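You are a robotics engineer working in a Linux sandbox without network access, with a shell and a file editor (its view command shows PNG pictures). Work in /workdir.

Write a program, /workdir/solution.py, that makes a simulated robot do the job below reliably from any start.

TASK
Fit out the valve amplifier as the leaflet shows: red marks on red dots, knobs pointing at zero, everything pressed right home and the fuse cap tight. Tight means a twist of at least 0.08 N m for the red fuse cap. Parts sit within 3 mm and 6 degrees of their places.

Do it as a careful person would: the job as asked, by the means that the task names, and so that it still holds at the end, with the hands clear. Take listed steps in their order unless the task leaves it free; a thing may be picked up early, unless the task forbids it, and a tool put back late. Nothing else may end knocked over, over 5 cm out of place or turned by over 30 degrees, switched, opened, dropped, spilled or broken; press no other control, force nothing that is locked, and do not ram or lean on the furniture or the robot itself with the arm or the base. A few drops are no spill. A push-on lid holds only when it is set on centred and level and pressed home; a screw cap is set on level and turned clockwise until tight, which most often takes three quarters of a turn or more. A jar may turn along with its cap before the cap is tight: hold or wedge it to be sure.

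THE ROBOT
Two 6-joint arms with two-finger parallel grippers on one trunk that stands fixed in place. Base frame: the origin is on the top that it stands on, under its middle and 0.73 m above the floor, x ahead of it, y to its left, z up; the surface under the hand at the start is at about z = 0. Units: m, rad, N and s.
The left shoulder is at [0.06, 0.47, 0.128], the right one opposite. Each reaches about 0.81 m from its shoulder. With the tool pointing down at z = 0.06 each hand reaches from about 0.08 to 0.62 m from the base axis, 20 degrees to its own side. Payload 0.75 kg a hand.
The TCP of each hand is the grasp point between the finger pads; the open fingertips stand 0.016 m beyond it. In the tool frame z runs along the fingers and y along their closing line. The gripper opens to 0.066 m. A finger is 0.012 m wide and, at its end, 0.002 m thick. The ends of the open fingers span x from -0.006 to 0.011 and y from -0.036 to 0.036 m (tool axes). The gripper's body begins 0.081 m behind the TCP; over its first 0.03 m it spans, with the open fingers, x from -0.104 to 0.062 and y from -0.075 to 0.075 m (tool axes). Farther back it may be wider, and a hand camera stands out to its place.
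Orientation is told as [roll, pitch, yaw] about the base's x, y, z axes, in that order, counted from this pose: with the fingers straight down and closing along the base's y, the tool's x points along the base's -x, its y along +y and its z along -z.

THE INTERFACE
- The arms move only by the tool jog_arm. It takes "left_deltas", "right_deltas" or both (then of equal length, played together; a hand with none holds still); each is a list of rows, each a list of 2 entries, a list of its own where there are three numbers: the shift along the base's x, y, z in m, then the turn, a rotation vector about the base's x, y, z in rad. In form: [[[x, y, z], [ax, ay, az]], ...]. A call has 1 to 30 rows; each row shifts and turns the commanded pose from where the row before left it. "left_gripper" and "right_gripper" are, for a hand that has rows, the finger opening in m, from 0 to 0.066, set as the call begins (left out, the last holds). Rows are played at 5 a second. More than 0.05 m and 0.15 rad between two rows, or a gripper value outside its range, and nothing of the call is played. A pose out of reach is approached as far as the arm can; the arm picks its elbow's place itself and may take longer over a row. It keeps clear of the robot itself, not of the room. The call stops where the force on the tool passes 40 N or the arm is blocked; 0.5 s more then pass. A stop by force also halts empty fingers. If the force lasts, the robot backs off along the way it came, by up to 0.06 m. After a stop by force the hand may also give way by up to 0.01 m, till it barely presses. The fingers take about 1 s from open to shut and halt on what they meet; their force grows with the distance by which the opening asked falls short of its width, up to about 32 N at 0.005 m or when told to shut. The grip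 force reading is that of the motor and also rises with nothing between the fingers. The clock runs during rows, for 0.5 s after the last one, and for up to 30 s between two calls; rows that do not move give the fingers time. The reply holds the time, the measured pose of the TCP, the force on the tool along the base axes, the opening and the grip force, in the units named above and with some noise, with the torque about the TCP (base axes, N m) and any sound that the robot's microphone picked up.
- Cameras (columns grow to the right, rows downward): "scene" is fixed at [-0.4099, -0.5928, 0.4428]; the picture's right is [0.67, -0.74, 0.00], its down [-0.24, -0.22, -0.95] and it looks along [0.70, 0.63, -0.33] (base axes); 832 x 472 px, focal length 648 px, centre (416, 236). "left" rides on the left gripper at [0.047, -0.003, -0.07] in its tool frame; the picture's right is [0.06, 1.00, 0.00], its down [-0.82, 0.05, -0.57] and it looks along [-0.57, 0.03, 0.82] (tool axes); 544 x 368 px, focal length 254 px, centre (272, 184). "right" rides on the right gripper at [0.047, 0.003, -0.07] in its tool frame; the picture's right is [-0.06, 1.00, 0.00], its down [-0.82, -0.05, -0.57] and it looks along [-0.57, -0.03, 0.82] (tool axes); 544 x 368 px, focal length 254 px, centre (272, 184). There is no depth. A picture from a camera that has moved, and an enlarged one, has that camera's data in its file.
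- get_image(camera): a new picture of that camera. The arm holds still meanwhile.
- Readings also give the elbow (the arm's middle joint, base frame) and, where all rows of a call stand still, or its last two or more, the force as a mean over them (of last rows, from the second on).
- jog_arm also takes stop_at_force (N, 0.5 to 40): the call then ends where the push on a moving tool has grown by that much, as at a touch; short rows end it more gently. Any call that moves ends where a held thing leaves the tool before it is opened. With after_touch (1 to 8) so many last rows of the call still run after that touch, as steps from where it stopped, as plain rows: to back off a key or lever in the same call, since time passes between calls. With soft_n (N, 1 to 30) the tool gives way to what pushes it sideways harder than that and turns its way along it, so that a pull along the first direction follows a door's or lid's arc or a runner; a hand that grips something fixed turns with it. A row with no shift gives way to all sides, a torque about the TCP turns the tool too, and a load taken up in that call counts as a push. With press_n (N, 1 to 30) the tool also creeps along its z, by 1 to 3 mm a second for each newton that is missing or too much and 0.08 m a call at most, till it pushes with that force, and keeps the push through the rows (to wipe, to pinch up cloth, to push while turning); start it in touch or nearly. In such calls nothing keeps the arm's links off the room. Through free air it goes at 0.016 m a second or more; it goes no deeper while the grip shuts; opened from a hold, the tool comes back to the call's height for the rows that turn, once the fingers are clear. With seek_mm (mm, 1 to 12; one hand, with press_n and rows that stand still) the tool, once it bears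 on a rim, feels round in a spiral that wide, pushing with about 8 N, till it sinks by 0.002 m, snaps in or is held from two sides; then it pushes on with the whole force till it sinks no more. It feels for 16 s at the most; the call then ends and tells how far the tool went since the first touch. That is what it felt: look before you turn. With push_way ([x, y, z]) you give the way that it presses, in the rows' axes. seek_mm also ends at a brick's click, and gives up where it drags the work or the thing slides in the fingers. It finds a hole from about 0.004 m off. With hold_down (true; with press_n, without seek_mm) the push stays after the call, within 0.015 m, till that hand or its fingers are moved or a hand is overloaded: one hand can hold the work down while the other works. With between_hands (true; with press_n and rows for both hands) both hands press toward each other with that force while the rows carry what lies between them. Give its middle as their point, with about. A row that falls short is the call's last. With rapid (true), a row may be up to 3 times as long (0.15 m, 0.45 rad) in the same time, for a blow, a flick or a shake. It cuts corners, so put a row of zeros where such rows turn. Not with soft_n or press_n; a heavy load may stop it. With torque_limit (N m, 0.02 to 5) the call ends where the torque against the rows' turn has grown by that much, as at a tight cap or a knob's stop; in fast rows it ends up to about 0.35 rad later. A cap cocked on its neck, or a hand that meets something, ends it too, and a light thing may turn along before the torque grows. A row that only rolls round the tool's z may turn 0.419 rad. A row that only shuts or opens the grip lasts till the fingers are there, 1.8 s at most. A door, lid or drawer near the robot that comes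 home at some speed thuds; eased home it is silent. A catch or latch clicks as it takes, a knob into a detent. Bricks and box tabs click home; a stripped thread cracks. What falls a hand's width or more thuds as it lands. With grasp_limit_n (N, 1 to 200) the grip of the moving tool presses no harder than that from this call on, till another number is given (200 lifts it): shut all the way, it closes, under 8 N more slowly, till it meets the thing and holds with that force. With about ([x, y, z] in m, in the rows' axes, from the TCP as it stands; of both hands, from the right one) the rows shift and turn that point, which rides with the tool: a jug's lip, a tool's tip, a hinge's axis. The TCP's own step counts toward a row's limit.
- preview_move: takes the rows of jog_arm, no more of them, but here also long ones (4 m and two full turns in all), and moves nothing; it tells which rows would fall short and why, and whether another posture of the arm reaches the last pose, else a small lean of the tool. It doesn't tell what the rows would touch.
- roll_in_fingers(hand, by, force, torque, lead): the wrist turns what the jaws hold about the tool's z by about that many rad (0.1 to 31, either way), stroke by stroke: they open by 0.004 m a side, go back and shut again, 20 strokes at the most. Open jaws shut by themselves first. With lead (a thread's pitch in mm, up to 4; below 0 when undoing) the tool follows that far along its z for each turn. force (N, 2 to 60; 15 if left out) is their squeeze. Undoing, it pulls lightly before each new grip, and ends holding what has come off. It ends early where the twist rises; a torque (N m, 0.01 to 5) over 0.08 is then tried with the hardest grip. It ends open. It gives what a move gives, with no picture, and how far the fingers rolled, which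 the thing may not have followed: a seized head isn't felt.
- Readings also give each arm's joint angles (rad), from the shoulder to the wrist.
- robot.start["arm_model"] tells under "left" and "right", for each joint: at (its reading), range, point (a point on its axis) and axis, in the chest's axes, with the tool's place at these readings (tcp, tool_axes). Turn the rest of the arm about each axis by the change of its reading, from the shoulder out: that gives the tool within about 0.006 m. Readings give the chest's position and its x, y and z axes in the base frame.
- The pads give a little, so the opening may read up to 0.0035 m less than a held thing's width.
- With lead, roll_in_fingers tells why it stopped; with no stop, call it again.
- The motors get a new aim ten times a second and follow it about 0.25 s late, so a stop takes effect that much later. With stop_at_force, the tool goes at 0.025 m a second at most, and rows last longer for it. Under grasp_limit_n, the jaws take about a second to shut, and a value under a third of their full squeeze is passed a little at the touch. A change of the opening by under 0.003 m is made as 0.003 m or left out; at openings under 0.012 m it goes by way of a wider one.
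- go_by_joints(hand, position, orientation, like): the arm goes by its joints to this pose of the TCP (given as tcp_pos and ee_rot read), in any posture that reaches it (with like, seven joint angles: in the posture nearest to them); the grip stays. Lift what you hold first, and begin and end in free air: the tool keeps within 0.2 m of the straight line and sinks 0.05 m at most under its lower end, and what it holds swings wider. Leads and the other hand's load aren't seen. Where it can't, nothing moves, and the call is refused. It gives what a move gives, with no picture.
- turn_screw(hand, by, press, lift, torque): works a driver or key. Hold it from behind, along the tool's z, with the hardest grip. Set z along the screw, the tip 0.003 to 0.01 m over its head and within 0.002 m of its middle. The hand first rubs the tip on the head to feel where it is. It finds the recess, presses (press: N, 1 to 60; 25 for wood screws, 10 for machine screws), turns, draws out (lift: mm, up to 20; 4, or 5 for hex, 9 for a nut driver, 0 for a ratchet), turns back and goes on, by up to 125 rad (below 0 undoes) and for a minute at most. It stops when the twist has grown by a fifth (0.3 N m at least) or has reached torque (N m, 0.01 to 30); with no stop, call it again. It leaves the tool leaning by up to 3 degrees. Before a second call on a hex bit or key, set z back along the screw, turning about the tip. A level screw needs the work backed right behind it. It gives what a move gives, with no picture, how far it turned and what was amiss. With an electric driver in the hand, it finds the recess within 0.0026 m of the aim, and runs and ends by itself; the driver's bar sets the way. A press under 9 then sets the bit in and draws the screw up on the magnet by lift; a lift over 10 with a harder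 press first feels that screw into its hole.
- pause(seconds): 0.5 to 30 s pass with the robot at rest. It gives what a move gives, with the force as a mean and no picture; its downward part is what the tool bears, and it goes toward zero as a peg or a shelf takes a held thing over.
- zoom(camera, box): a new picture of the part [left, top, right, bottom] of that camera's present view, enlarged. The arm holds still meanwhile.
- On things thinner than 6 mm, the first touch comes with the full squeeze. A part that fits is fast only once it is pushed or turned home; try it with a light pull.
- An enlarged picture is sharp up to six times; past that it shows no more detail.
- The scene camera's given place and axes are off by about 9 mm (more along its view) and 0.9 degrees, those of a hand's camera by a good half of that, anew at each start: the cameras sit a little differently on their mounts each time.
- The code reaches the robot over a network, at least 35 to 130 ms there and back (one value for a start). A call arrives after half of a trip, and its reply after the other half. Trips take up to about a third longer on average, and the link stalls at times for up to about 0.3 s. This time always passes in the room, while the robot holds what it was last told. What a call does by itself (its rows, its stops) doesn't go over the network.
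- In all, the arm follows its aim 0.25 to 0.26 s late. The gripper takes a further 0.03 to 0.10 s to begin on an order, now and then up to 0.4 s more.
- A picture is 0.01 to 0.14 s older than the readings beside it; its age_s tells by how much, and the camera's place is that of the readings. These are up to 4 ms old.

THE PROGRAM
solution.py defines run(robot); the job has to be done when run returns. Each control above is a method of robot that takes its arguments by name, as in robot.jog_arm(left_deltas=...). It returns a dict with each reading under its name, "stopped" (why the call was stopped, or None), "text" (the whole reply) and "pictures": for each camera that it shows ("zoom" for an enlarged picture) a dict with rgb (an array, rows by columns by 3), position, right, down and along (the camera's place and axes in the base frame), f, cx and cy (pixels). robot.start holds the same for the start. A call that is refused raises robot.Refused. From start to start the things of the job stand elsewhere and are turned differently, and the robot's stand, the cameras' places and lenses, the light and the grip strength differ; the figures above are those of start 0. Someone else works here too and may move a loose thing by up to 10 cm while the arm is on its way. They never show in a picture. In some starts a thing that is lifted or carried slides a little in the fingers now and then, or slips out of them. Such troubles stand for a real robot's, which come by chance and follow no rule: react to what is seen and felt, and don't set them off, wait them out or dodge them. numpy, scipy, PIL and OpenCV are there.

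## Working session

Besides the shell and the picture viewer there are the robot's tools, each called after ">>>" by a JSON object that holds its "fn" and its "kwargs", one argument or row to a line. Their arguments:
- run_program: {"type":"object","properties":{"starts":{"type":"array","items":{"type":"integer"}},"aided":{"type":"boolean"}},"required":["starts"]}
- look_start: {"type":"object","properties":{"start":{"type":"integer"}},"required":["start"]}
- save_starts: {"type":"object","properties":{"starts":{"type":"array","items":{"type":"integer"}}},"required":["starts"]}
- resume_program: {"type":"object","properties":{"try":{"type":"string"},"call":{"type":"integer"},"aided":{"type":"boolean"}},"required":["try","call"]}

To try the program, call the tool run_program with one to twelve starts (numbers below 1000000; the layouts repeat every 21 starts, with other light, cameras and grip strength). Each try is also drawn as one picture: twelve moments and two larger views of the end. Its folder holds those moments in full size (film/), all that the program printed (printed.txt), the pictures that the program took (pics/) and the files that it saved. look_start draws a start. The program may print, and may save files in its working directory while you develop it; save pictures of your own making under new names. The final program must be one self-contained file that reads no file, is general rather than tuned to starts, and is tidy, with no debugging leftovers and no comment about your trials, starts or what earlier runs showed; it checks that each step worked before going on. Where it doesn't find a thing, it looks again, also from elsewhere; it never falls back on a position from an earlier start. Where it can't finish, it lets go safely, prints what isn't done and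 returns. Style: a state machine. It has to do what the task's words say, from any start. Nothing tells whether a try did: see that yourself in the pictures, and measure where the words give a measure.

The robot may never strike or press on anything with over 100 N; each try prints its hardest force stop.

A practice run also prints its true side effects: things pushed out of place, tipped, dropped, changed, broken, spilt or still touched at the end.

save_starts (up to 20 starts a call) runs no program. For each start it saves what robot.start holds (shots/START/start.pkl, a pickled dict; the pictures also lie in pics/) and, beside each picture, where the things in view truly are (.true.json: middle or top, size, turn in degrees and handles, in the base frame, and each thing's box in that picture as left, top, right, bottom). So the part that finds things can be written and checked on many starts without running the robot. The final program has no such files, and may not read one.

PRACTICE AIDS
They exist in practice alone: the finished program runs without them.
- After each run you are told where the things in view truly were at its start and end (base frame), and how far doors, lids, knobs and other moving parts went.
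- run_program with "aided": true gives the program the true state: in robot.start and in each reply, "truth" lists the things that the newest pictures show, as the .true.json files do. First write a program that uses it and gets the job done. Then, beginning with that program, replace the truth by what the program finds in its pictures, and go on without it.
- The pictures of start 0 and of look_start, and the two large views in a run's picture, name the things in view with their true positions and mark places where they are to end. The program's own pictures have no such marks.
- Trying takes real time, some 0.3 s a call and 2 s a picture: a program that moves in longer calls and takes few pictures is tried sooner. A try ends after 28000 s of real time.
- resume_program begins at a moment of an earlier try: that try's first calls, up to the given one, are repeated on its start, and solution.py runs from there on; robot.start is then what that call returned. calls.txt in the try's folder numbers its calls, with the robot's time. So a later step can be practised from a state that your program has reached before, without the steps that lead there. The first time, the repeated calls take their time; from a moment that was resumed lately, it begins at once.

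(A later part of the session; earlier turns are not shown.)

```bash
cd /workdir; cat src/40_space.py src/50_view.py src/52_chassis.py
```

```text
# ------------------------------------------------------------------------------------------------
# Free space. The robot is a set of balls, everything else a set of boxes and cylinders.
# ------------------------------------------------------------------------------------------------

# Balls as x, y, z and radius in the tool's frame; a finger's y counts from its pad.
FINGER_BALLS = MM * np.array([
    [-1.5, 1, 14, 2.5], [6.5, 1, 14, 2.5], [-2, 2.5, 6, 4], [7, 2.5, 6, 4], [-5, 5.5, -5, 6], [9, 5.5, -5, 6],
    [-9, 9.5, -18, 9], [12, 9.5, -18, 9], [-13, 13, -33, 12], [15, 13, -33, 12],
    [-16, 17, -50, 14], [18, 17, -50, 14], [0, 20, -64, 16]])
HAND_BALLS = MM * np.array(
    [[x, y, -99, 22] for x in (-7, 9) for y in (-58, -30, 0, 30, 58)]
    + [[51, 0, -73, 12], [35, 0, -80, 12], [-45, 0, -115, 24], [-82, -14, -123, 30], [-82, 14, -123, 30],
       [0, 0, -135, 36], [0, 0, -170, 42], [0, 0, -205, 50]])
FOREARM_BALLS = MM * np.array([[0, 0, z, 38] for z in (0, 50, 100, 150, 200, 250)])


@dataclass
class Solid:
    """A box about the middle of its pose or, if round, a cylinder along its z."""
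    pose: np.ndarray
    half: tuple
    round: bool = False

    def distance(self, points):
        local = np.abs((points - place(self.pose)) @ self.pose[:3, :3])
        if self.round:
            excess = np.stack([np.hypot(local[..., 0], local[..., 1]) - self.half[0],
                               local[..., 2] - self.half[2]], -1)
        else:
            excess = local - self.half
        return length(np.maximum(excess, 0)) + np.minimum(excess.max(-1), 0)

    def at(self, pose):
        return Solid(pose @ self.pose, self.half, self.round)

    @property
    def corners(self):
        return self.balls()[:, :3]

    def balls(self):
        """Small balls that stand for the solid when it is carried."""
        points = np.stack(grid(*(np.linspace(-half, half, int(half / 0.02) + 2) for half in self.half)), -1)
        if self.round:
            points[:, :2] *= self.half[0] / np.maximum(length(points[:, :2]), self.half[0])[:, None]
        return np.column_stack([moved(self.pose, points), np.full(len(points), 3 * MM)])


def box(low, high):
    low, high = np.array(low, float), np.array(high, float)
    return Solid(shift((low + high) / 2), tuple((high - low) / 2))


def cylinder(radius, bottom, top, x=0.0, y=0.0):
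    return Solid(shift([x, y, (bottom + top) / 2]), (radius, radius, (top - bottom) / 2), True)


def rod(start, end, radius):
    way = np.subtract(end, start)
    pose = shift(start) @ turn("z", np.arctan2(way[1], way[0])) @ turn("y", np.arctan2(length(way[:2]), way[2]))
    return cylinder(radius, 0, length(way)).at(pose)


TABLE = box([-2, -2, -1], [2, 2, 0])
ROBOT_BODY = [cylinder(0.055, 0, 0.09), rod([0, 0, 0.05], [-0.22, 0, 0.75], 0.035),
              *(cylinder(radius, 0, top, *shoulder_of(side)[:2]) for side in SIDES.values()
                for radius, top in ((0.113, 0.095), (0.06, 0.2)))]
WORK_LIMITS = [box([0.70, -2, 0], [2, 2, 2]), box([-2, 0.62, 0], [2, 2, 2])]


def gripper_balls(gap):
    finger = FINGER_BALLS + [0, gap / 2, 0, 0]
    return np.vstack([finger, finger * [1, -1, 1, 1], HAND_BALLS])


def placed_balls(poses, balls):
    return moved(poses, balls[:, :3]), balls[:, 3]


def clearance(centres, radii, solids):
    """The least distance between balls (... x n x 3) and solids."""
    least = np.full(centres.shape[:-2], np.inf)
    flat = centres.reshape(-1, *centres.shape[-2:])
    if not len(flat):
        return least
    low, high = flat.min(0), flat.max(0)
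    middles, reach = (low + high) / 2, length(high - low) / 2 + radii + 0.05
    for solid in solids:
        near = solid.distance(middles) < reach
        if near.any():
            least = np.minimum(least, (solid.distance(centres[..., near, :]) - radii[near]).min(-1))
    return np.minimum(least, 0.05)


def arm_clearance(arm, joints, solids, gap, load=None):
    """The least distance of an arm, and of the balls of its load, from the solids."""
    frames = link_poses(arm.side, joints)
    balls = gripper_balls(gap) if load is None else np.vstack([gripper_balls(gap), load])
    groups = [placed_balls(frames[6], balls), placed_balls(frames[2], FOREARM_BALLS)]
    centres, radii = zip(*groups)
    return clearance(np.concatenate(centres, -2), np.concatenate(radii), solids)


def arm_solids(arm, joints):
    """An arm as an obstacle for the other one."""
    frames = link_poses(arm.side, joints)
    hand = [box([-0.03, -0.08, -0.125], [0.035, 0.08, -0.07]), box([-0.11, -0.04, -0.155], [0, 0.04, -0.095]),
            box([0.02, -0.015, -0.09], [0.065, 0.015, -0.06]), cylinder(0.05, -0.24, -0.11),
            box([-0.025, -arm.gap / 2 - 0.032, -0.07], [0.027, arm.gap / 2 + 0.032, -0.02]),
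            box([-0.014, -arm.gap / 2 - 0.016, -0.02], [0.017, arm.gap / 2 + 0.016, 0.016])]
    return ([solid.at(frames[6]) for solid in hand]
            + [rod(place(frames[1]), place(frames[2]), 0.07), rod(place(frames[2]), place(frames[3]), 0.045)])


def sampled(path, step=0.03):
    legs = [np.linspace(a, b, int(np.abs(b - a).max() / step) + 2) for a, b in zip(path, path[1:])]
    return np.vstack(legs)


def travel(first, last):
    """A measure of the time between two postures."""
    return length((last - first) * [1.5, 1.5, 1.2, 0.7, 0.8, 0.6])


def drawn_in(joints, share):
    """The posture with the wrist drawn up and toward the shoulder, the hand leaning as before."""
    change = share * (np.array([-0.45, 1.5]) - joints[1:3])
    return joints + [0, change[0], change[1], 0, -change.sum() * np.cos(joints[3]), 0]


def explore(arm, start, goal, free, random):
    """A free joint path found by growing a tree from each end, or None."""
    trees = [[start]], [[goal]]
    for attempt in range(400):
        own, other = trees[attempt % 2], trees[1 - attempt % 2]
        scatter = random.normal(size=6) * [0.3, 0.2, 0.25, 0.6, 0.4, 0.8] * random.uniform(0.1, 1.2) ** 2
        aim = arm.within_range(drawn_in(own[random.integers(len(own))][-1], random.uniform(0, 0.8) ** 2) + scatter)
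        branch, meeting = (min(tree, key=lambda twig: travel(twig[-1], aim)) for tree in (own, other))
        if free([branch[-1], aim]):
            own.append([*branch, aim])
            if free([aim, meeting[-1]]):
                path = (own[-1] + meeting[::-1])[::-1 if attempt % 2 else 1]
                for index in range(len(path) - 2, 0, -1):
                    if free([path[index - 1], path[index + 1]]):
                        del path[index]
    return None


def routes(arm, goal, solids, gap, load, random):
    """Yields free joint paths from where the arm is to the goal, each with the pace that suits it."""
    start = arm.joints
    ends = arm_clearance(arm, np.array([start, goal]), solids, gap, load) - 1.5 * MM

    def free(path):
        joints = sampled(path)
        needed = np.minimum(ends[0] + 2 * margin * travel(start, joints), ends[1] + 2 * margin * travel(goal, joints))
        return all(np.all(arm_clearance(arm, joints[::step], solids, gap, load) >= np.minimum(needed[::step], margin))
                   for step in (6, 1))

    options = [[]] + [[drawn_in((start + goal) / 2, share)] for share in (0.3, 0.6, 1.0)]
    options += [[drawn_in(start, a), drawn_in(goal, b)] for a in (0.2, 0.5, 1.0) for b in (0.2, 0.5, 1.0)]
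    paths = sorted((np.array([start, *arm.within_range(np.reshape(option, (-1, 6))), goal]) for option in options),
                   key=lambda path: travel(path[:-1], path[1:]).sum())
    for margin, pace in ((0.02, 1.0), (0.009, 0.4)):
        yield from ((path[1:], pace) for path in itertools.islice(filter(free, paths), 2))
        path = explore(arm, start, goal, free, random)
        if path is not None:
            yield path[1:], 0.6 * pace
# ------------------------------------------------------------------------------------------------
# Pictures
# ------------------------------------------------------------------------------------------------

# The corners of a finger as x, y (from its pad) and z in the tool's frame.
FINGER_OUTLINE = MM * np.array([
    [x, y, z] for z, xs, ys in ((17, (-6, 10), (-1.5, 4)), (-10, (-14, 17), (-1, 15)), (-55, (-25, 30), (0, 32)))
    for x in xs for y in ys])


def finger_corners(tool, opening):
    """For each finger the points that enclose it."""
    return [moved(tool, (FINGER_OUTLINE + [0, opening / 2, 0]) * [1, side, 1]) for side in (1, -1)]


class View:
    """A hand camera's picture, the pose of that camera, and where the picture is of use."""

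    def __init__(self, picture, arm):
        self.rgb = picture["rgb"].astype(np.float32)
        self.focal = picture["f"]
        self.centre = np.array([picture["cx"], picture["cy"]]) - 0.5
        self.size = np.array(self.rgb.shape[1::-1])
        self.arm, self.motors, self.opening = arm, arm.read_joints(), arm.opening
        self.tool = arm.tool
        self.pose = self.tool @ arm.mount
        self.smoothed = {}
        self.free = np.ones(self.rgb.shape[:2], np.uint8)
        self.blot(finger_corners(self.tool, self.opening))

    def blot(self, bodies):
        """Leaves out what the bodies, each given by its corners, cover."""
        self.free = self.free.copy()
        for corners in bodies:
            if ((corners - place(self.pose)) @ self.pose[:3, 2]).max() > 0.02:
                pixels = np.clip(self.project(corners), -2e4, 2e4)
                cv2.fillConvexPoly(self.free, cv2.convexHull(np.round(pixels).astype(np.int32)), 0)
        self.inner = cv2.erode(self.free, np.ones((7, 7), np.uint8), borderValue=0)

    def without(self, bodies):
        view = copy.copy(self)
        view.blot(bodies)
        return view

    def taken_from(self, pose):
        view = copy.copy(self)
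        view.pose = pose
        return view

    def project(self, points, pose=None):
        """Where points lie in the picture; the pose, if given, is the camera's in their frame."""
        pose = self.pose if pose is None else pose
        local = (np.asarray(points) - place(pose)) @ pose[:3, :3]
        return self.centre + self.focal * local[..., :2] / np.maximum(local[..., 2:], 1e-3)

    def rays(self, pixels):
        flat = (np.asarray(pixels, float) - self.centre) / self.focal
        return np.concatenate([flat, np.ones_like(flat[..., :1])], -1) @ self.pose[:3, :3].T

    def on_level(self, pixels, height):
        """The points at a height that lie behind the pixels."""
        rays = self.rays(pixels)
        return place(self.pose) + rays * (height - self.pose[2, 3]) / np.minimum(rays[..., 2:], -1e-3)

    def shows(self, pixels):
        return sample(self.free, pixels, cv2.INTER_NEAREST) > 0

    def shows_well(self, pixels):
        return sample(self.inner, pixels, cv2.INTER_NEAREST) > 0

    def logs(self, blur):
        """The logarithms of the colours, blurred by about so many pixels."""
        level = round(2 * np.log2(max(blur, 0.6)))
        if level not in self.smoothed:
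            self.smoothed[level] = np.log(cv2.GaussianBlur(self.rgb, (0, 0), 2 ** (level / 2)) + 12)
        return self.smoothed[level]


def sample(image, pixels, method=cv2.INTER_LINEAR):
    """The image's values at the pixels (... x 2), zero outside it."""
    flat = np.asarray(pixels, np.float32).reshape(-1, 2)
    count = len(flat)
    padded = np.zeros((count // 1024 + 1, 1024, 2), np.float32)
    padded.reshape(-1, 2)[:count] = np.clip(flat, -10, 1e4)
    values = cv2.remap(image, padded, None, method).reshape(-1, *image.shape[2:])[:count]
    return values.reshape(np.shape(pixels)[:-1] + image.shape[2:])


def plane(xs, ys, z):
    """The points of a level raster, rows by columns."""
    x, y = np.meshgrid(xs, ys)
    return np.stack([x, y, np.full_like(x, z)], -1)


def peak_offset(before, at, after):
    """Where between its neighbours a sampled peak lies."""
    return np.clip(0.5 * (before - after) / np.minimum(before - 2 * at + after, -1e-9), -1, 1)
# ------------------------------------------------------------------------------------------------
# The chassis. Its frame lies on the table under its middle, x along it and y toward its back.
# ------------------------------------------------------------------------------------------------

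PLATE = 0.048
SOCKET_TOP = PLATE + 3 * MM
VALVE_SOCKETS = MM * np.array([[-104, 26], [-56, 26], [-4, 26]])
CAPACITOR_SOCKET = MM * np.array([56, 38])
VALVE_PINS = MM * np.array([[0, 9.75], [-8, 0], [8, 0], [0, -6.5]])
CAPACITOR_PINS = MM * np.array([[-7, 4], [7, 4], [0, -8.5]])
JACKS = MM * np.array([[-130, 54], [-130, -2], [24, 54], [24, -2]])
SHAFTS = MM * np.array([[-80, -46], [-10, -46]])
FUSE_HOLDER = MM * np.array([112, -42])
CHASSIS_SOLIDS = [box([-0.152, -0.077, 0], [0.152, 0.077, PLATE + MM]), box([0.08, 0.0, 0], [0.14, 0.07, 0.096])]
# How far the chassis may seem off the table, and tilted, before and after the arms are calibrated.
UNCALIBRATED, CALIBRATED = (0.03, 0.08), (1.5 * MM, 0.005)

# Round marks on the plate: radius, half width of the patch in quarter radii, weights of R, G and B.
SPOT_KINDS = {"hole": (1.9 * MM, 7, (-1, 0, 0)), "red": (2.6 * MM, 6, (1, -1, 0)),
              "jack": (2.2 * MM, 5, (-1, 0, 0)), "dot": (0.9 * MM, 8, (1, 0, 0)),
              "socket": (17 * MM, 6, (1, 0, 0))}
SPOTS = ([("hole", (*(socket + pin), SOCKET_TOP)) for socket in VALVE_SOCKETS for pin in VALVE_PINS]
         + [("hole", (*(CAPACITOR_SOCKET + pin), SOCKET_TOP)) for pin in CAPACITOR_PINS]
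         + [("red", (x, y - 20 * MM, PLATE)) for x, y in (*VALVE_SOCKETS, CAPACITOR_SOCKET)]
         + [("jack", (x, y, PLATE + MM)) for x, y in JACKS]
         + [("dot", (x + 21 * MM * np.cos(angle), y + 21 * MM * np.sin(angle), PLATE))
            for x, y in SHAFTS for angle in DEG * (240 - 30 * np.arange(10))])
SPOT_PLACES = np.array([point for _, point in SPOTS])


def find_spot(view, channel, camera, kind, point, reach):
    """The pixel of a round mark within reach of the point, or None."""
    radius, half, _ = SPOT_KINDS[kind]
    step = radius / 4
    count = int(reach / step) + half + 1
    steps = np.arange(-count, count + 1) * step
    pixels = view.project(plane(steps, steps, 0.0) + point, camera)
    if not view.shows(pixels[count, count]):
        return None
    patch = sample(channel, pixels)
    rows, columns = np.mgrid[-half:half + 1, -half:half + 1]
    disc = cv2.GaussianBlur(np.clip(4.5 - np.hypot(rows, columns), 0, 1).astype(np.float32), (0, 0), 1.0)
    likeness = cv2.matchTemplate(patch, disc, cv2.TM_CCOEFF_NORMED)
    contrast = cv2.matchTemplate(patch, disc, cv2.TM_CCOEFF) / (disc.var() * disc.size)
    inner = np.where(contrast > 12, likeness, 0)[1:-1, 1:-1]
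    row, column = np.add(np.unravel_index(inner.argmax(), inner.shape), 1)
    if inner.max() < 0.72:
        return None
    offset = np.array([column + peak_offset(*likeness[row, column - 1:column + 2]),
                       row + peak_offset(*likeness[row - 1:row + 2, column])]) + half - count
    return view.project(point + np.append(offset * step, 0), camera)


def fit_chassis(view, chassis, points, pixels, noise, doubt):
    """Fits the chassis to the pixels; doubt is how far it may seem off the table or tilted."""
    seen_from = inverse(chassis) @ view.pose
    centre = shift(points.mean(0))

    def correction(x):
        return centre @ motion(x) @ inverse(centre)

    def misses(x):
        errors = (view.project(moved(correction(x), points), seen_from) - pixels) / noise
        errors /= (1 + (errors ** 2).sum(1, keepdims=True) / 4) ** 0.35
        pose = chassis @ correction(x)
        return np.concatenate([errors.ravel(), [place(pose, place(centre))[2] - centre[2, 3]] / doubt[:1],
                               pose[:2, 2] / doubt[1]])

    chassis = chassis @ correction(least_squares(misses, np.zeros(6), x_scale=0.01, method="lm").x)
    return chassis, length(view.project(moved(chassis, points)) - pixels)


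def track_chassis(view, chassis, doubt, reaches=(4 * MM, 2 * MM, 1 * MM)):
    """The chassis pose near the given one that the marks show, and which marks were seen."""
    channels = {kind: view.rgb @ np.float32(weights) for kind, (_, _, weights) in SPOT_KINDS.items()}
    pixel_size = length(place(view.pose) - place(chassis, UP * PLATE)) / view.focal
    noise = max(0.3, 0.15 * MM / pixel_size)
    for reach in reaches:
        camera = inverse(chassis) @ view.pose
        found = [(index, find_spot(view, channels[kind], camera, kind, SPOT_PLACES[index], reach))
                 for index, (kind, _) in enumerate(SPOTS)]
        found = [(index, pixel) for index, pixel in found if pixel is not None]
        if len(found) < 4:
            return chassis, np.array([], int)
        indices, pixels = map(np.array, zip(*found))
        chassis, errors = fit_chassis(view, chassis, SPOT_PLACES[indices], pixels,
                                      max(noise, reach / pixel_size / 5), np.array(doubt))
    return chassis, indices[errors < 3 * noise]


def chassis_pattern(cell):
    """How green, and how white, the chassis looks from above."""
    points = plane(np.arange(-0.165, 0.165, cell), np.arange(-0.09, 0.09, cell), 0.0)[..., :2]

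    def patch(middle, half):
        return (np.abs(points - middle) < half).all(-1)

    white = np.any([patch(socket, 17 * MM) for socket in (*VALVE_SOCKETS, CAPACITOR_SOCKET)], 0)
    green = patch([0, 0], [0.14, 0.075]) & ~white & ~patch([0.11, 0.035], [0.028, 0.035])
    return np.float32(np.stack([green, white], -1)), points[0, 0]


def guess_chassis(view, scales):
    """Rough chassis poses, the likeliest first."""
    cell = 4 * MM
    pattern, corner = chassis_pattern(cell)
    smooth = cv2.GaussianBlur(view.rgb, (0, 0), max(0.5, view.focal * cell / view.pose[2, 3] / 2))
    red, green, blue = np.moveaxis(smooth + 8, -1, 0)
    greenness = np.clip((np.minimum(green, blue) / red - 1.1) / 0.25, 0, 1)
    whiteness = np.clip(smooth.min(-1) / np.median(smooth[view.free > 0]) - 1.2, 0, 0.8)
    looks = np.float32(np.stack([greenness, whiteness], -1) * view.free[..., None])
    cells = np.arange(-100, 100)
    guesses = []
    for yaw, scale in itertools.product(circle(90), scales):
        frame = on_table(0.36, 0, yaw, PLATE)
        points = moved(frame, plane(cells * cell * scale, cells * cell * scale, 0.0))
        _, score, _, at = cv2.minMaxLoc(cv2.matchTemplate(sample(looks, view.project(points)), pattern,
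                                                          cv2.TM_CCOEFF_NORMED))
        guesses.append((score, yaw, scale, place(frame, [*(((cells[0] + np.array(at)) * cell - corner) * scale), 0])))
    chosen = []
    for score, yaw, scale, middle in sorted(guesses, key=lambda guess: -guess[0])[:40]:
        if all(abs(wrapped(yaw - heading(other))) > 7 * DEG for other in chosen):
            middle = place(view.pose) + (middle - place(view.pose)) / scale
            chosen.append(shift(middle - UP * PLATE) @ turn("z", yaw))
    return chosen[:3] + [chosen[0] @ turn("z", np.pi)]


def onto_sockets(view, chassis, doubt):
    """Draws a rough pose onto the white sockets, as far as they are still bare."""
    red = cv2.GaussianBlur(view.rgb[..., 0], (0, 0), 3 * MM * view.focal / length(place(view.pose) - place(chassis)))
    points = np.array([[x, y, SOCKET_TOP] for x, y in (*VALVE_SOCKETS, CAPACITOR_SOCKET)])
    found = [(point, find_spot(view, red, inverse(chassis) @ view.pose, "socket", point, 14 * MM)) for point in points]
    found = [(point, pixel) for point, pixel in found if pixel is not None]
    if len(found) < 3:
        return chassis
    return fit_chassis(view, chassis, *map(np.array, zip(*found)), 1.5, np.array(doubt))[0]


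def search_chassis(view, doubt, expected=None):
    """The chassis where it is expected or anywhere in the picture: its pose and the marks that were seen."""
    reaches = 5 * MM, 5 * MM, 3 * MM, 2 * MM, MM
    best = (None, []) if expected is None else track_chassis(view, expected, doubt, reaches)
    if len(best[1]) < 24:
        for guess in guess_chassis(view, (1.0,) if doubt is CALIBRATED else (0.92, 1.0, 1.08)):
            found = track_chassis(view, onto_sockets(view, guess, doubt), doubt, reaches)
            best = max(best, found, key=lambda entry: len(entry[1]))
            if len(best[1]) >= 24:
                break
    return best
```

```bash
cd /workdir; cat src/54_shapes.py src/56_fitting.py src/58_things.py
```

```text
# ------------------------------------------------------------------------------------------------
# What the things look like. Each is a set of convex pieces, sizes in mm. A part's frame has z up
# and its mark toward -y, and its origin in the face that it sits on when it is home.
# ------------------------------------------------------------------------------------------------

# How a piece differs from what is round it, as weights of log R, G and B; None: in any way.
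LOOKS = {"dark": (0.0, -0.5, -0.5), "bright": (0.4, 0.4, 0.2), "red": (0.7, -0.7, 0.0),
         "blue": (-0.7, 0.0, 0.7), "wood": (1.0, 0.0, -1.0), "cream": (1.1, 1.1, -1.7), "any": None}


class Piece:
    """A solid piece hides all behind it, a glass one only the solid pieces, a flat one nothing."""

    def __init__(self, corners, look, weight=1.0, make="solid"):
        self.corners, self.look, self.weight, self.make = MM * np.array(corners, float), look, weight, make
        if make != "flat":
            self.faces = np.unique(ConvexHull(self.corners).equations.round(6), axis=0)

    def hides(self, eye, points):
        """Whether the piece lies between the eye and each of the points."""
        start = self.faces[:, :3] @ eye + self.faces[:, 3] + 0.15 * MM
        slope = (points - eye) @ self.faces[:, :3].T
        share = -start / np.where(slope == 0, 1e-12, slope)
        return np.where(slope < 0, share, 0).max(1) < np.where(slope >= 0, share, 1).min(1).clip(max=1)


def lathe(profile, x=0.0, y=0.0, sides=32):
    """The corners of a round piece; the profile lists heights and radii."""
    return [[x + r * np.cos(a), y + r * np.sin(a), z] for z, r in profile for a in circle(sides)]


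def brick(xs, ys, zs):
    return list(itertools.product(xs, ys, zs))


def bar(start, end, radius):
    solid = rod(start, end, radius)
    return moved(solid.pose, lathe([(-solid.half[2], radius), (solid.half[2], radius)], sides=12))


def pins(places, depth=16, radius=1.55):
    return [Piece(lathe([(-depth, 0.6), (1.1 - depth, radius), (0, radius)], *place / MM, sides=12), "any", 0.7)
            for place in places]


def red_rib(radius, bottom, top):
    return Piece(brick((-1.7, 1.7), (-radius - 0.6, -radius + 0.2), (bottom, top)), "red", 3.0)


def mica(height):
    return Piece(lathe([(height - 0.35, 11), (height + 0.35, 11)]), "bright", 0.7, make="flat")


def glass(profile):
    return Piece(lathe(profile), "any", 0.4, "glass")


@dataclass(eq=False)
class Shape:
    """The body looks the same all round its z axis, if there are marks; the marks tell its turn."""
    body: list
    marks: list = field(default_factory=list)

    @property
    def pieces(self):
        return self.body + self.marks

    @cached_property
    def corners(self):
        return np.vstack([piece.corners for piece in self.pieces])

    @cached_property
    def middle(self):
        return (self.corners.min(0) + self.corners.max(0)) / 2


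def knob_shape(radius):
    return Shape([Piece(lathe([(0, radius + 1.7), (2.5, radius + 1.7)]), "cream"),
                  Piece(lathe([(2.5, radius), (17.8, radius), (19, radius - 1.2)]), "cream", 0.7),
                  Piece(lathe([(19, radius - 1.2)]), "bright", make="flat")],
                 [Piece(brick((-0.8, 0.8), (-radius + 0.5, -1), (19, 19.15)), "dark", 3.0),
                  Piece(brick((-0.8, 0.8), (-radius - 0.3, -radius), (3, 18)), "dark", 2.0)])


def guard_shape():
    feet = [(-77, -28), (77, -28), (77, 28), (-77, 28)]
    return Shape([Piece(bar((*foot, 0), (*foot, 104.5), 3.5), "dark") for foot in feet]
                 + [Piece(bar((*a, z), (*b, z), 1.8), "dark", 0.5) for a, b in zip(feet, feet[1:] + feet[:1])
                    for z in (26, 52, 78)]
                 + [Piece(brick((-81, 81), (-31.5, 31.5), (104.5, 106.5)), "dark"),
                    Piece(brick((-24, 24), (-6, 6), (118, 132)), "wood", 3.0)]
                 + [Piece(brick((x - 3, x + 3), (-23, 23), (106.5,)), "bright", 0.5, make="flat")
                    for x in np.arange(-5.5, 6) * 11.85]
                 + pins(MM * np.array(feet), 11, 2.0))


VALVE_BASE = Piece(lathe([(0, 14.8), (0.5, 15.3), (20, 15.3)]), "dark", 1.5)
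SMALL_VALVE_SHAPE = Shape([VALVE_BASE, glass([(20, 14), (24, 14.5), (62, 14.5), (69, 11), (73, 3)]), mica(30.8), mica(54)],
                          [red_rib(15.3, 1.7, 13.3), *pins(VALVE_PINS)])
LARGE_VALVE_SHAPE = Shape([VALVE_BASE, glass([(20, 14.3), (47, 18.8), (55, 19.4), (64, 16.8), (72, 13)]),
                           glass([(72, 13), (81, 12.5), (88, 8), (90, 2)]), mica(31), mica(72)],
                          [red_rib(15.3, 1.7, 13.3), *pins(VALVE_PINS)])
CAPACITOR_SHAPE = Shape([Piece(lathe([(0, 14.6), (0.8, 15.4), (14, 15.4)]), "dark"),
                         Piece(lathe([(14, 16.8), (60, 16.8), (62, 15)]), "blue")],
                        [red_rib(15.4, 1, 13), *pins(CAPACITOR_PINS)])
FUSE_SHAPE = Shape([Piece(lathe([(0, 3.15), (32, 3.15)], sides=16), "any")])
CAP_SHAPE = Shape([Piece(lathe([(0, 10.8), (20.5, 10.8), (22, 9.5)]), "red")])
LARGE_KNOB_SHAPE, SMALL_KNOB_SHAPE, GUARD_SHAPE = knob_shape(15.8), knob_shape(10.8), guard_shape()

BLOCK_TOP, FUSE_BLOCK_TOP = 21 * MM, 16 * MM
BLOCK_HOLES = MM * np.array([[x, y, 21] for x in (-33, 33) for y in (-33, 33)])
VALVE_BLOCK_SHAPE = Shape([Piece(brick((-62, 62), (-62, 62), (0, 21)), "wood")]
                          + [Piece(lathe([(21, 12)], x, y), "dark", make="flat") for x, y, _ in BLOCK_HOLES / MM])
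FUSE_BLOCK_SHAPE = Shape([Piece(brick((-20, 20), (-20, 20), (0, 16)), "wood"),
                          Piece(brick((-20, 20), (-20, 20), (16,)), "bright", make="flat")])
HOLDER_SHAPE = Shape([Piece(lathe([(0, 10), (5, 10)]), "dark"), Piece(lathe([(5, 6.5), (11, 6.5)]), "any")])
LEAFLET_SHAPE = Shape([Piece([[x, y, z] for x in (-210, 210) for y, z in ((-96, 2), (96, 265))], "bright", make="flat")])
# ------------------------------------------------------------------------------------------------
# Fitting a shape's outlines to the edges in pictures
# ------------------------------------------------------------------------------------------------

CLEAR_EDGE = 0.12


@dataclass
class Outline:
    """Points on the outlines of pieces: in the room, in the picture, and their outward normals."""
    points: np.ndarray
    pixels: np.ndarray
    normals: np.ndarray
    owners: np.ndarray


def outline(view, pieces, pose, spacing, hiders=None, floor=-1.0):
    """The outlines that the view can show of the pieces, but for what lies below the floor."""
    camera = inverse(pose) @ view.pose
    points, normals, owners = [], [], []
    for index, piece in enumerate(pieces):
        ring = cv2.convexHull(view.project(piece.corners, camera).astype(np.float32), returnPoints=False).ravel()
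        ring = np.append(ring, ring[0])
        rays = (piece.corners[ring] - place(camera)) @ camera[:3, :3]
        sides = np.cross(rays[1:], rays[:-1])
        run = np.concatenate([[0], np.cumsum(2 * length(sides) / length(rays[1:] + rays[:-1]) + 1e-9)])
        count = max(4, int(run[-1] / spacing))
        marks = (np.arange(count) + 0.5) * run[-1] / count
        side = np.searchsorted(run, marks) - 1
        share = ((marks - run[side]) / (run[side + 1] - run[side]))[:, None]
        points.append(piece.corners[ring[side]] * (1 - share) + piece.corners[ring[side + 1]] * share)
        normals.append(unit(sides[side, :2]))
        owners.append(np.full(count, index))
    points, normals, owners = np.vstack(points), np.vstack(normals), np.concatenate(owners)
    placed = moved(pose, points)
    pixels = view.project(placed)
    seen = view.shows(pixels) & (placed[:, 2] > floor)
    solid = np.array([piece.make == "solid" for piece in pieces])[owners]
    for piece in pieces if hiders is None else hiders:
        exposed = seen & solid if piece.make == "glass" else seen
        if piece.make != "flat" and exposed.any():
            seen[exposed] = ~piece.hides(place(camera), points[exposed])
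    return Outline(placed[seen], pixels[seen], normals[seen], owners[seen])


def contrast(pieces, owners, drops):
    """How well the changes of log colour from inside to outside (n x ... x 3) suit each piece's look."""
    weights = np.float32([LOOKS[piece.look] or (0, 0, 0) for piece in pieces])[owners]
    weights = weights.reshape(len(owners), *[1] * (drops.ndim - 2), 3)
    return np.where(weights.any(-1), (drops * weights).sum(-1), length(drops) * 0.7)


def edge_candidates(view, pieces, line, reach):
    """For each outline point the strongest few edges across it: their distances (m) and strengths."""
    scale = view.focal / np.maximum((line.points - place(view.pose)) @ view.pose[:3, 2], 0.02)
    step = max(0.7, np.median(scale) * reach / 14)
    count = max(int(np.median(scale) * reach / step), 1) + 4
    steps = np.arange(-count, count + 1) * step
    across = line.pixels[:, None] + steps[:, None] * line.normals[:, None]
    along = line.normals[:, None, ::-1] * [-1, 1] * np.maximum(1, 0.4 * MM * scale)[:, None, None]
    profile = sum(sample(view.logs(step * 0.7), across + k * along) for k in (-1, 0, 1)) / 3
    drops = (profile[:, :-4] + 2 * profile[:, 1:-3] - 2 * profile[:, 3:-1] - profile[:, 4:]) / 3
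    response = contrast(pieces, line.owners, drops) * view.shows_well(across[:, 2:-2])
    before, at, after = response[:, :-2], response[:, 1:-1], response[:, 2:]
    strength = np.where((at > before) & (at >= after) & (at > 0), at ** 2 / (at ** 2 + CLEAR_EDGE ** 2), 0)
    offsets = (steps[3:-3] + peak_offset(before, at, after) * step) / scale[:, None]
    best = np.argsort(-strength, 1)[:, :5]
    return np.take_along_axis(offsets, best, 1), np.take_along_axis(strength, best, 1), scale


@dataclass
class Fit:
    """A fitted pose; support tells for each piece what share of its outline lay on edges."""
    pose: np.ndarray
    score: float = 0.0
    support: np.ndarray = None
    amount: np.ndarray = None


def fit_outlines(views, pieces, pose, frame, doubt, reaches, floor=-1.0, start=None):
    """Fits the pieces to the views' edges.

    The pose is what is expected, within doubt (six numbers, in the frame); the search begins at
    start, or there, and reaches less far in each round.
    """
    x = np.zeros(6) if start is None else numbers(inverse(frame) @ start @ inverse(pose) @ frame)
    weights = np.array([piece.weight for piece in pieces])
    spacing = max(1.2 * MM, length(np.ptp(np.vstack([piece.corners for piece in pieces]), axis=0)) / 60)
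    for reach in reaches:
        current = frame @ motion(x)
        rows = []
        for view in views:
            line = outline(view, pieces, current @ inverse(frame) @ pose, spacing, floor=floor)
            if len(line.owners) >= 4:
                offsets, strengths, scale = edge_candidates(view, pieces, line, reach)
                local = moved(inverse(current), line.points)
                nudged = [view.project(moved(frame @ motion(x + 1e-5 * nudge), local)) for nudge in np.eye(6)]
                slopes = np.einsum("knd,nd->nk", nudged - line.pixels, line.normals) / 1e-5 / scale[:, None]
                rows.append((offsets, strengths, slopes, line.owners, np.maximum(0.2 * MM, 0.6 / scale)))
        if not rows:
            return Fit(pose, 0.0, np.zeros(len(pieces)), np.zeros(len(pieces)))
        offsets, strengths, slopes, owners, noise = map(np.concatenate, zip(*rows))
        change = np.zeros(6)
        for share in np.geomspace(1 / 2, 1 / 6, 8):
            blur = np.maximum(noise, reach * share)
            belief = strengths * np.exp(-0.5 * ((offsets - (slopes @ change)[:, None]) / blur[:, None]) ** 2)
            total = belief.sum(1) + 1e-9
            trust = 0.3 * weights[owners] * total / (total + 0.15) / blur ** 2
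            normal = slopes.T @ (slopes * trust[:, None]) + np.diag(1 / np.square(doubt))
            change = np.linalg.solve(normal, slopes.T @ (trust * (belief * offsets).sum(1) / total)
                                     - x / np.square(doubt))
        x = x + change
    misses = (offsets - (slopes @ change)[:, None]) / (1.6 * noise[:, None])
    hits = (strengths * np.exp(-0.5 * misses ** 2)).max(1)
    amount = np.bincount(owners, minlength=len(pieces)) * spacing
    support = np.bincount(owners, hits, len(pieces)) * spacing / (amount + 1e-9)
    score = (support * amount) @ weights / (amount @ weights)
    return Fit(frame @ motion(x) @ inverse(frame) @ pose, score, support, amount)


def scan_outline(view, pieces, poses, shifts, cell, hiders=None, floor=-1.0, spacing=None):
    """How strongly edges support each pose moved by each shift: poses by shifts, in metres of outline."""
    weights = np.array([piece.weight for piece in pieces])
    spacing = spacing or 1.5 * cell
    scale = view.focal / length(place(poses[0]) - place(view.pose))
    step = max(1.0, 0.7 * cell * scale)
    logs = view.logs(0.6 * step)
    scores = np.zeros((len(poses), len(shifts)))
    for index, pose in enumerate(poses):
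        line = outline(view, pieces, pose, spacing, hiders, floor)
        if len(line.owners):
            pixels = view.project(line.points[:, None] + shifts)
            normals = step * line.normals[:, None]
            drop = contrast(pieces, line.owners, sample(logs, pixels - normals) - sample(logs, pixels + normals))
            gain = drop * np.abs(drop) / (drop ** 2 + CLEAR_EDGE ** 2) * view.shows_well(pixels)
            scores[index] = spacing * weights[line.owners] @ (np.maximum(gain, -0.3) - 0.15)
    return scores


def best_turn(views, shape, pose, floor=-1.0, turns=circle(72)):
    """The pose turned about its own z so that the marks fit best."""
    poses = pose @ turn("z", turns)
    scores = sum(scan_outline(view, shape.marks, poses, np.zeros((1, 3)), 0.8 * MM, shape.pieces, floor)[:, 0]
                 for view in views)
    return poses[scores.argmax()]
# ------------------------------------------------------------------------------------------------
# The kinds of things, how they rest and how they are held
# ------------------------------------------------------------------------------------------------

@dataclass
class Stance:
    """A way to rest: the pose over the point of the table under the middle, and the turns that look unlike.

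    Below the floor the thing is hidden in a block. The odds are less than one for a rare stance.
    """
    pose: np.ndarray
    turns: np.ndarray
    floor: float
    odds: float


def stance(shape, leaning=0.0, turns=(0.0,), lowest=0.0, floor=-1.0, odds=1.0):
    pose = turn("x", leaning * DEG) @ shift(-shape.middle * UP)
    return Stance(shift(UP * (lowest - moved(pose, shape.corners)[:, 2].min())) @ pose, np.array(turns), floor, odds)


@dataclass
class Hold:
    """A grip across the z axis, in mm: its height, how far the TCP stands back, the thing's width.

    The fingertips stay above the lowest height.
    """
    height: float
    back: float
    width: float
    azimuths: np.ndarray = field(default_factory=lambda: circle(24))
    cost: float = 0.0
    lowest: float = -99.0


@dataclass(eq=False)
class Kind:
    """A kind of thing.

    spot: the look and the radius of the patch by which it is noticed from afar
    depth: the way from its first touch at its place till it is home
    stop: the height over home at which the hand's push ends; below zero for a part that snaps in
    push: the most force that it gets on that way
    headroom: how far over its place it is brought first
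    side_view: how far from its axis the holding hand's camera has to be to see it well
    swing: how far it may swing between the pads from one look to the next
    """
    name: str
    shape: Shape
    solids: list
    stances: list
    spot: tuple
    holds: list = field(default_factory=list)
    depth: float = 0.0
    stop: float = -3 * MM
    push: float = 0.0
    headroom: float = 0.03
    side_view: float = 1e-6
    swing: float = 0.1

    @cached_property
    def balls(self):
        return np.vstack([solid.balls() for solid in self.solids])

    @cached_property
    def tips(self):
        """The lowest points of a part, which meet its place first."""
        corners = self.shape.corners
        return corners[corners[:, 2] < corners[:, 2].min() + 0.1 * MM]

    @cached_property
    def size(self):
        return length(np.ptp(self.shape.corners, axis=0))


def plug_in(name, shape, radius, top, leaning, look, holds):
    stances = [stance(shape, lowest=BLOCK_TOP - 16 * MM, floor=BLOCK_TOP - 0.5 * MM), stance(shape, leaning, circle(36))]
    holds = [Hold(height, back, width, cost=cost + (back / 13) ** 2 / 2, lowest=lowest)
             for height, width, cost, lowest in holds for back in (0, 6, 10)]
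    return Kind(name, shape, [cylinder(radius, 0, top), cylinder(0.011, -0.016, 0)], stances, (look, 0.02), holds,
                depth=16 * MM, push=29.0, side_view=0.06)


def knob(name, shape, radius):
    holds = [Hold(height, back, 2 * radius, cost=cost, lowest=3)
             for height, back, cost in ((12, 8, 0.0), (13, 10, 0.2), (15, 11, 0.5))]
    return Kind(name, shape, [cylinder(radius * MM, 0, 0.019)], [stance(shape)], ("bright", radius * MM), holds,
                depth=10 * MM, push=29.0, swing=0.05)


SMALL_VALVE = plug_in("small valve", SMALL_VALVE_SHAPE, 0.015, 0.073, 91, "dark", [(40, 28, 0, 22), (53, 28, 0.2, 22)])
LARGE_VALVE = plug_in("large valve", LARGE_VALVE_SHAPE, 0.0194, 0.091, 86, "dark", [(54, 38.8, 0, 22), (10, 30.6, 2, -99)])
CAPACITOR = plug_in("capacitor", CAPACITOR_SHAPE, 0.0168, 0.062, 90, "blue", [(33, 33.6, 0, 12), (46, 33.6, 0.2, 12)])
FUSE = Kind("fuse", FUSE_SHAPE, [cylinder(3.2 * MM, 0, 0.032)],
            [stance(FUSE_SHAPE, lowest=5 * MM, floor=FUSE_BLOCK_TOP), stance(FUSE_SHAPE, 90, circle(36)[:18], odds=0.5)],
            ("bright", 0.005), [Hold(27, 11, 6.3)], depth=22 * MM, stop=9 * MM, push=5.0, side_view=0.08)
CAP = Kind("fuse cap", CAP_SHAPE, [cylinder(0.011, 0, 0.022)], [stance(CAP_SHAPE)], ("red", 0.011),
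           [Hold(14, 6, 21.6)], depth=6 * MM, stop=MM, push=5.0, swing=0.02)
LARGE_KNOB, SMALL_KNOB = knob("large knob", LARGE_KNOB_SHAPE, 15.8), knob("small knob", SMALL_KNOB_SHAPE, 10.8)
GUARD = Kind("guard", GUARD_SHAPE, [box([-0.081, -0.032, -0.011], [0.081, 0.032, 0.1065]),
                                    box([-0.024, -0.006, 0.1065], [0.024, 0.006, 0.132])],
             [stance(GUARD_SHAPE, 0, circle(48)[:24]), stance(GUARD_SHAPE, 90, circle(48))], ("dark", 0.05),
             [Hold(125, 4, 12, circle(2)), Hold(125, 5, 48, circle(2) + np.pi / 2, cost=0.5)],
             depth=11 * MM, push=31.0, headroom=0.1)
VALVE_BLOCK = Kind("valve block", VALVE_BLOCK_SHAPE, [box([-0.062, -0.062, 0], [0.062, 0.062, BLOCK_TOP])],
                   [stance(VALVE_BLOCK_SHAPE, 0, circle(48)[:12])], ("wood", 0.06))
FUSE_BLOCK = Kind("fuse block", FUSE_BLOCK_SHAPE, [box([-0.02, -0.02, 0], [0.02, 0.02, FUSE_BLOCK_TOP])],
                  [stance(FUSE_BLOCK_SHAPE, 0, circle(32)[:8])], ("wood", 0.02))
LEAFLET = Kind("leaflet", LEAFLET_SHAPE,
               [box([-0.215, -0.1, -0.01], [0.215, 0.1, 0.012]),
                box([-0.215, 0, -0.2], [0.215, 0.332, 0.005]).at(shift([0, -0.096, 0]) @ turn("x", 54 * DEG))],
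               [stance(LEAFLET_SHAPE, 0, DEG * np.arange(-110, -69, 2.0), 2 * MM)], ("bright", 0.1))
CAMERA_ON_TOOL = np.array([0.047, 0.0, -0.07])
FINGERTIP = MM * np.array([[-4, 0, 16], [9, 0, 16]])
PLUG_INS = SMALL_VALVE, LARGE_VALVE, CAPACITOR
LOOK_ALIKES = {SMALL_VALVE: LARGE_VALVE, LARGE_VALVE: SMALL_VALVE, SMALL_KNOB: LARGE_KNOB, LARGE_KNOB: SMALL_KNOB}


def holes_for(kind, things):
    """The mouths of the blocks' holes in which a kind of part can stand."""
    block, holes = (FUSE_BLOCK, [UP * FUSE_BLOCK_TOP]) if kind is FUSE else (VALVE_BLOCK, BLOCK_HOLES)
    return [hole for thing in things if thing.kind is block for hole in moved(flattened(thing.pose), holes)]


@dataclass(eq=False)
class Thing:
    """A thing in the room. It has a home, in the chassis frame, once it is fitted."""
    kind: Kind
    pose: np.ndarray
    home: np.ndarray = None
    turn_known: bool = True

    @property
    def middle(self):
        return place(self.pose, self.kind.shape.middle)

    @property
    def solids(self):
        return [solid.at(self.pose) for solid in self.kind.solids]

    @property
    def bodies(self):
        """The corners of each piece that can hide something."""
        return [moved(self.pose, piece.corners) for piece in self.kind.shape.body]


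@dataclass
class Step:
    """A part and its place in the chassis frame; the turns are those that will do there."""
    kind: Kind
    home: np.ndarray
    turns: np.ndarray = field(default_factory=lambda: np.zeros(1))

    @property
    def homes(self):
        return self.home @ turn("z", self.turns)


STEPS = [Step(SMALL_VALVE, shift([*VALVE_SOCKETS[0], SOCKET_TOP])),
         Step(SMALL_VALVE, shift([*VALVE_SOCKETS[1], SOCKET_TOP])),
         Step(LARGE_VALVE, shift([*VALVE_SOCKETS[2], SOCKET_TOP])),
         Step(CAPACITOR, shift([*CAPACITOR_SOCKET, SOCKET_TOP])),
         Step(FUSE, shift([*FUSE_HOLDER, PLATE - 11 * MM]), circle(24)),
         Step(CAP, shift([*FUSE_HOLDER, PLATE + 5 * MM]), circle(24)),
         Step(LARGE_KNOB, shift([*SHAFTS[0], PLATE + 2 * MM])),
         Step(SMALL_KNOB, shift([*SHAFTS[1], PLATE + 2 * MM])),
         Step(GUARD, shift([*JACKS.mean(0), PLATE + MM]), circle(2))]


@dataclass
class Grip:
    """The tool's pose in a thing's frame, the open fingers' least gap, and the thing's width and height there."""
    pose: np.ndarray
    gap: float
    cost: float
    width: float = 0.0
    height: float = 0.0


def grips_for(thing):
    """The grips that close level on the thing as it rests and keep the hand clear of it.

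    A grip costs more if it leans, or if the hand's camera would see the thing only from its end.
    """
    upward = np.arctan2(thing.pose[2, 1], thing.pose[2, 0]) if thing.kind is not GUARD else 0.0
    grips = []
    for hold in thing.kind.holds:
        azimuth, tilt = grid(hold.azimuths + upward, DEG * np.arange(-75, 76, 7.5))
        poses = shift(UP * hold.height * MM) @ pointing(azimuth, tilt, 0) @ shift(-UP * hold.back * MM)
        costs = hold.cost + 0.6 * (tilt / (45 * DEG)) ** 2
        costs += 4 * np.maximum(1 - length(place(poses, CAMERA_ON_TOOL)[:, :2]) / thing.kind.side_view, 0).clip(max=0.5)
        gap = hold.width * MM + 0.009
        batch = [Grip(pose, gap, cost, hold.width * MM, hold.height * MM) for pose, cost in zip(poses, costs)]
        room = clearance(*placed_balls(poses, gripper_balls(gap + 0.008)), thing.kind.solids)
        level = np.abs((thing.pose @ poses)[:, 2, 1]) < 0.08
        lowest = moved(poses, FINGERTIP)[..., 2].min(1)
        grips += itertools.compress(batch, level & (room > 2 * MM) & (lowest > hold.lowest * MM))
    return grips


def presses_for(kind):
    """The poses in which the fingertips, nearly shut, bear on the top of a part."""
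    azimuth, tilt, roll = grid(circle(8), DEG * np.array([0, 10, 20, 30]), circle(12))
    poses = shift(UP * kind.shape.corners[:, 2].max()) @ pointing(azimuth, tilt, roll) @ shift(-FINGERTIP.mean(0))
    return [Grip(pose, 4 * MM, (angle / (15 * DEG)) ** 2) for pose, angle in zip(poses, tilt)]
```

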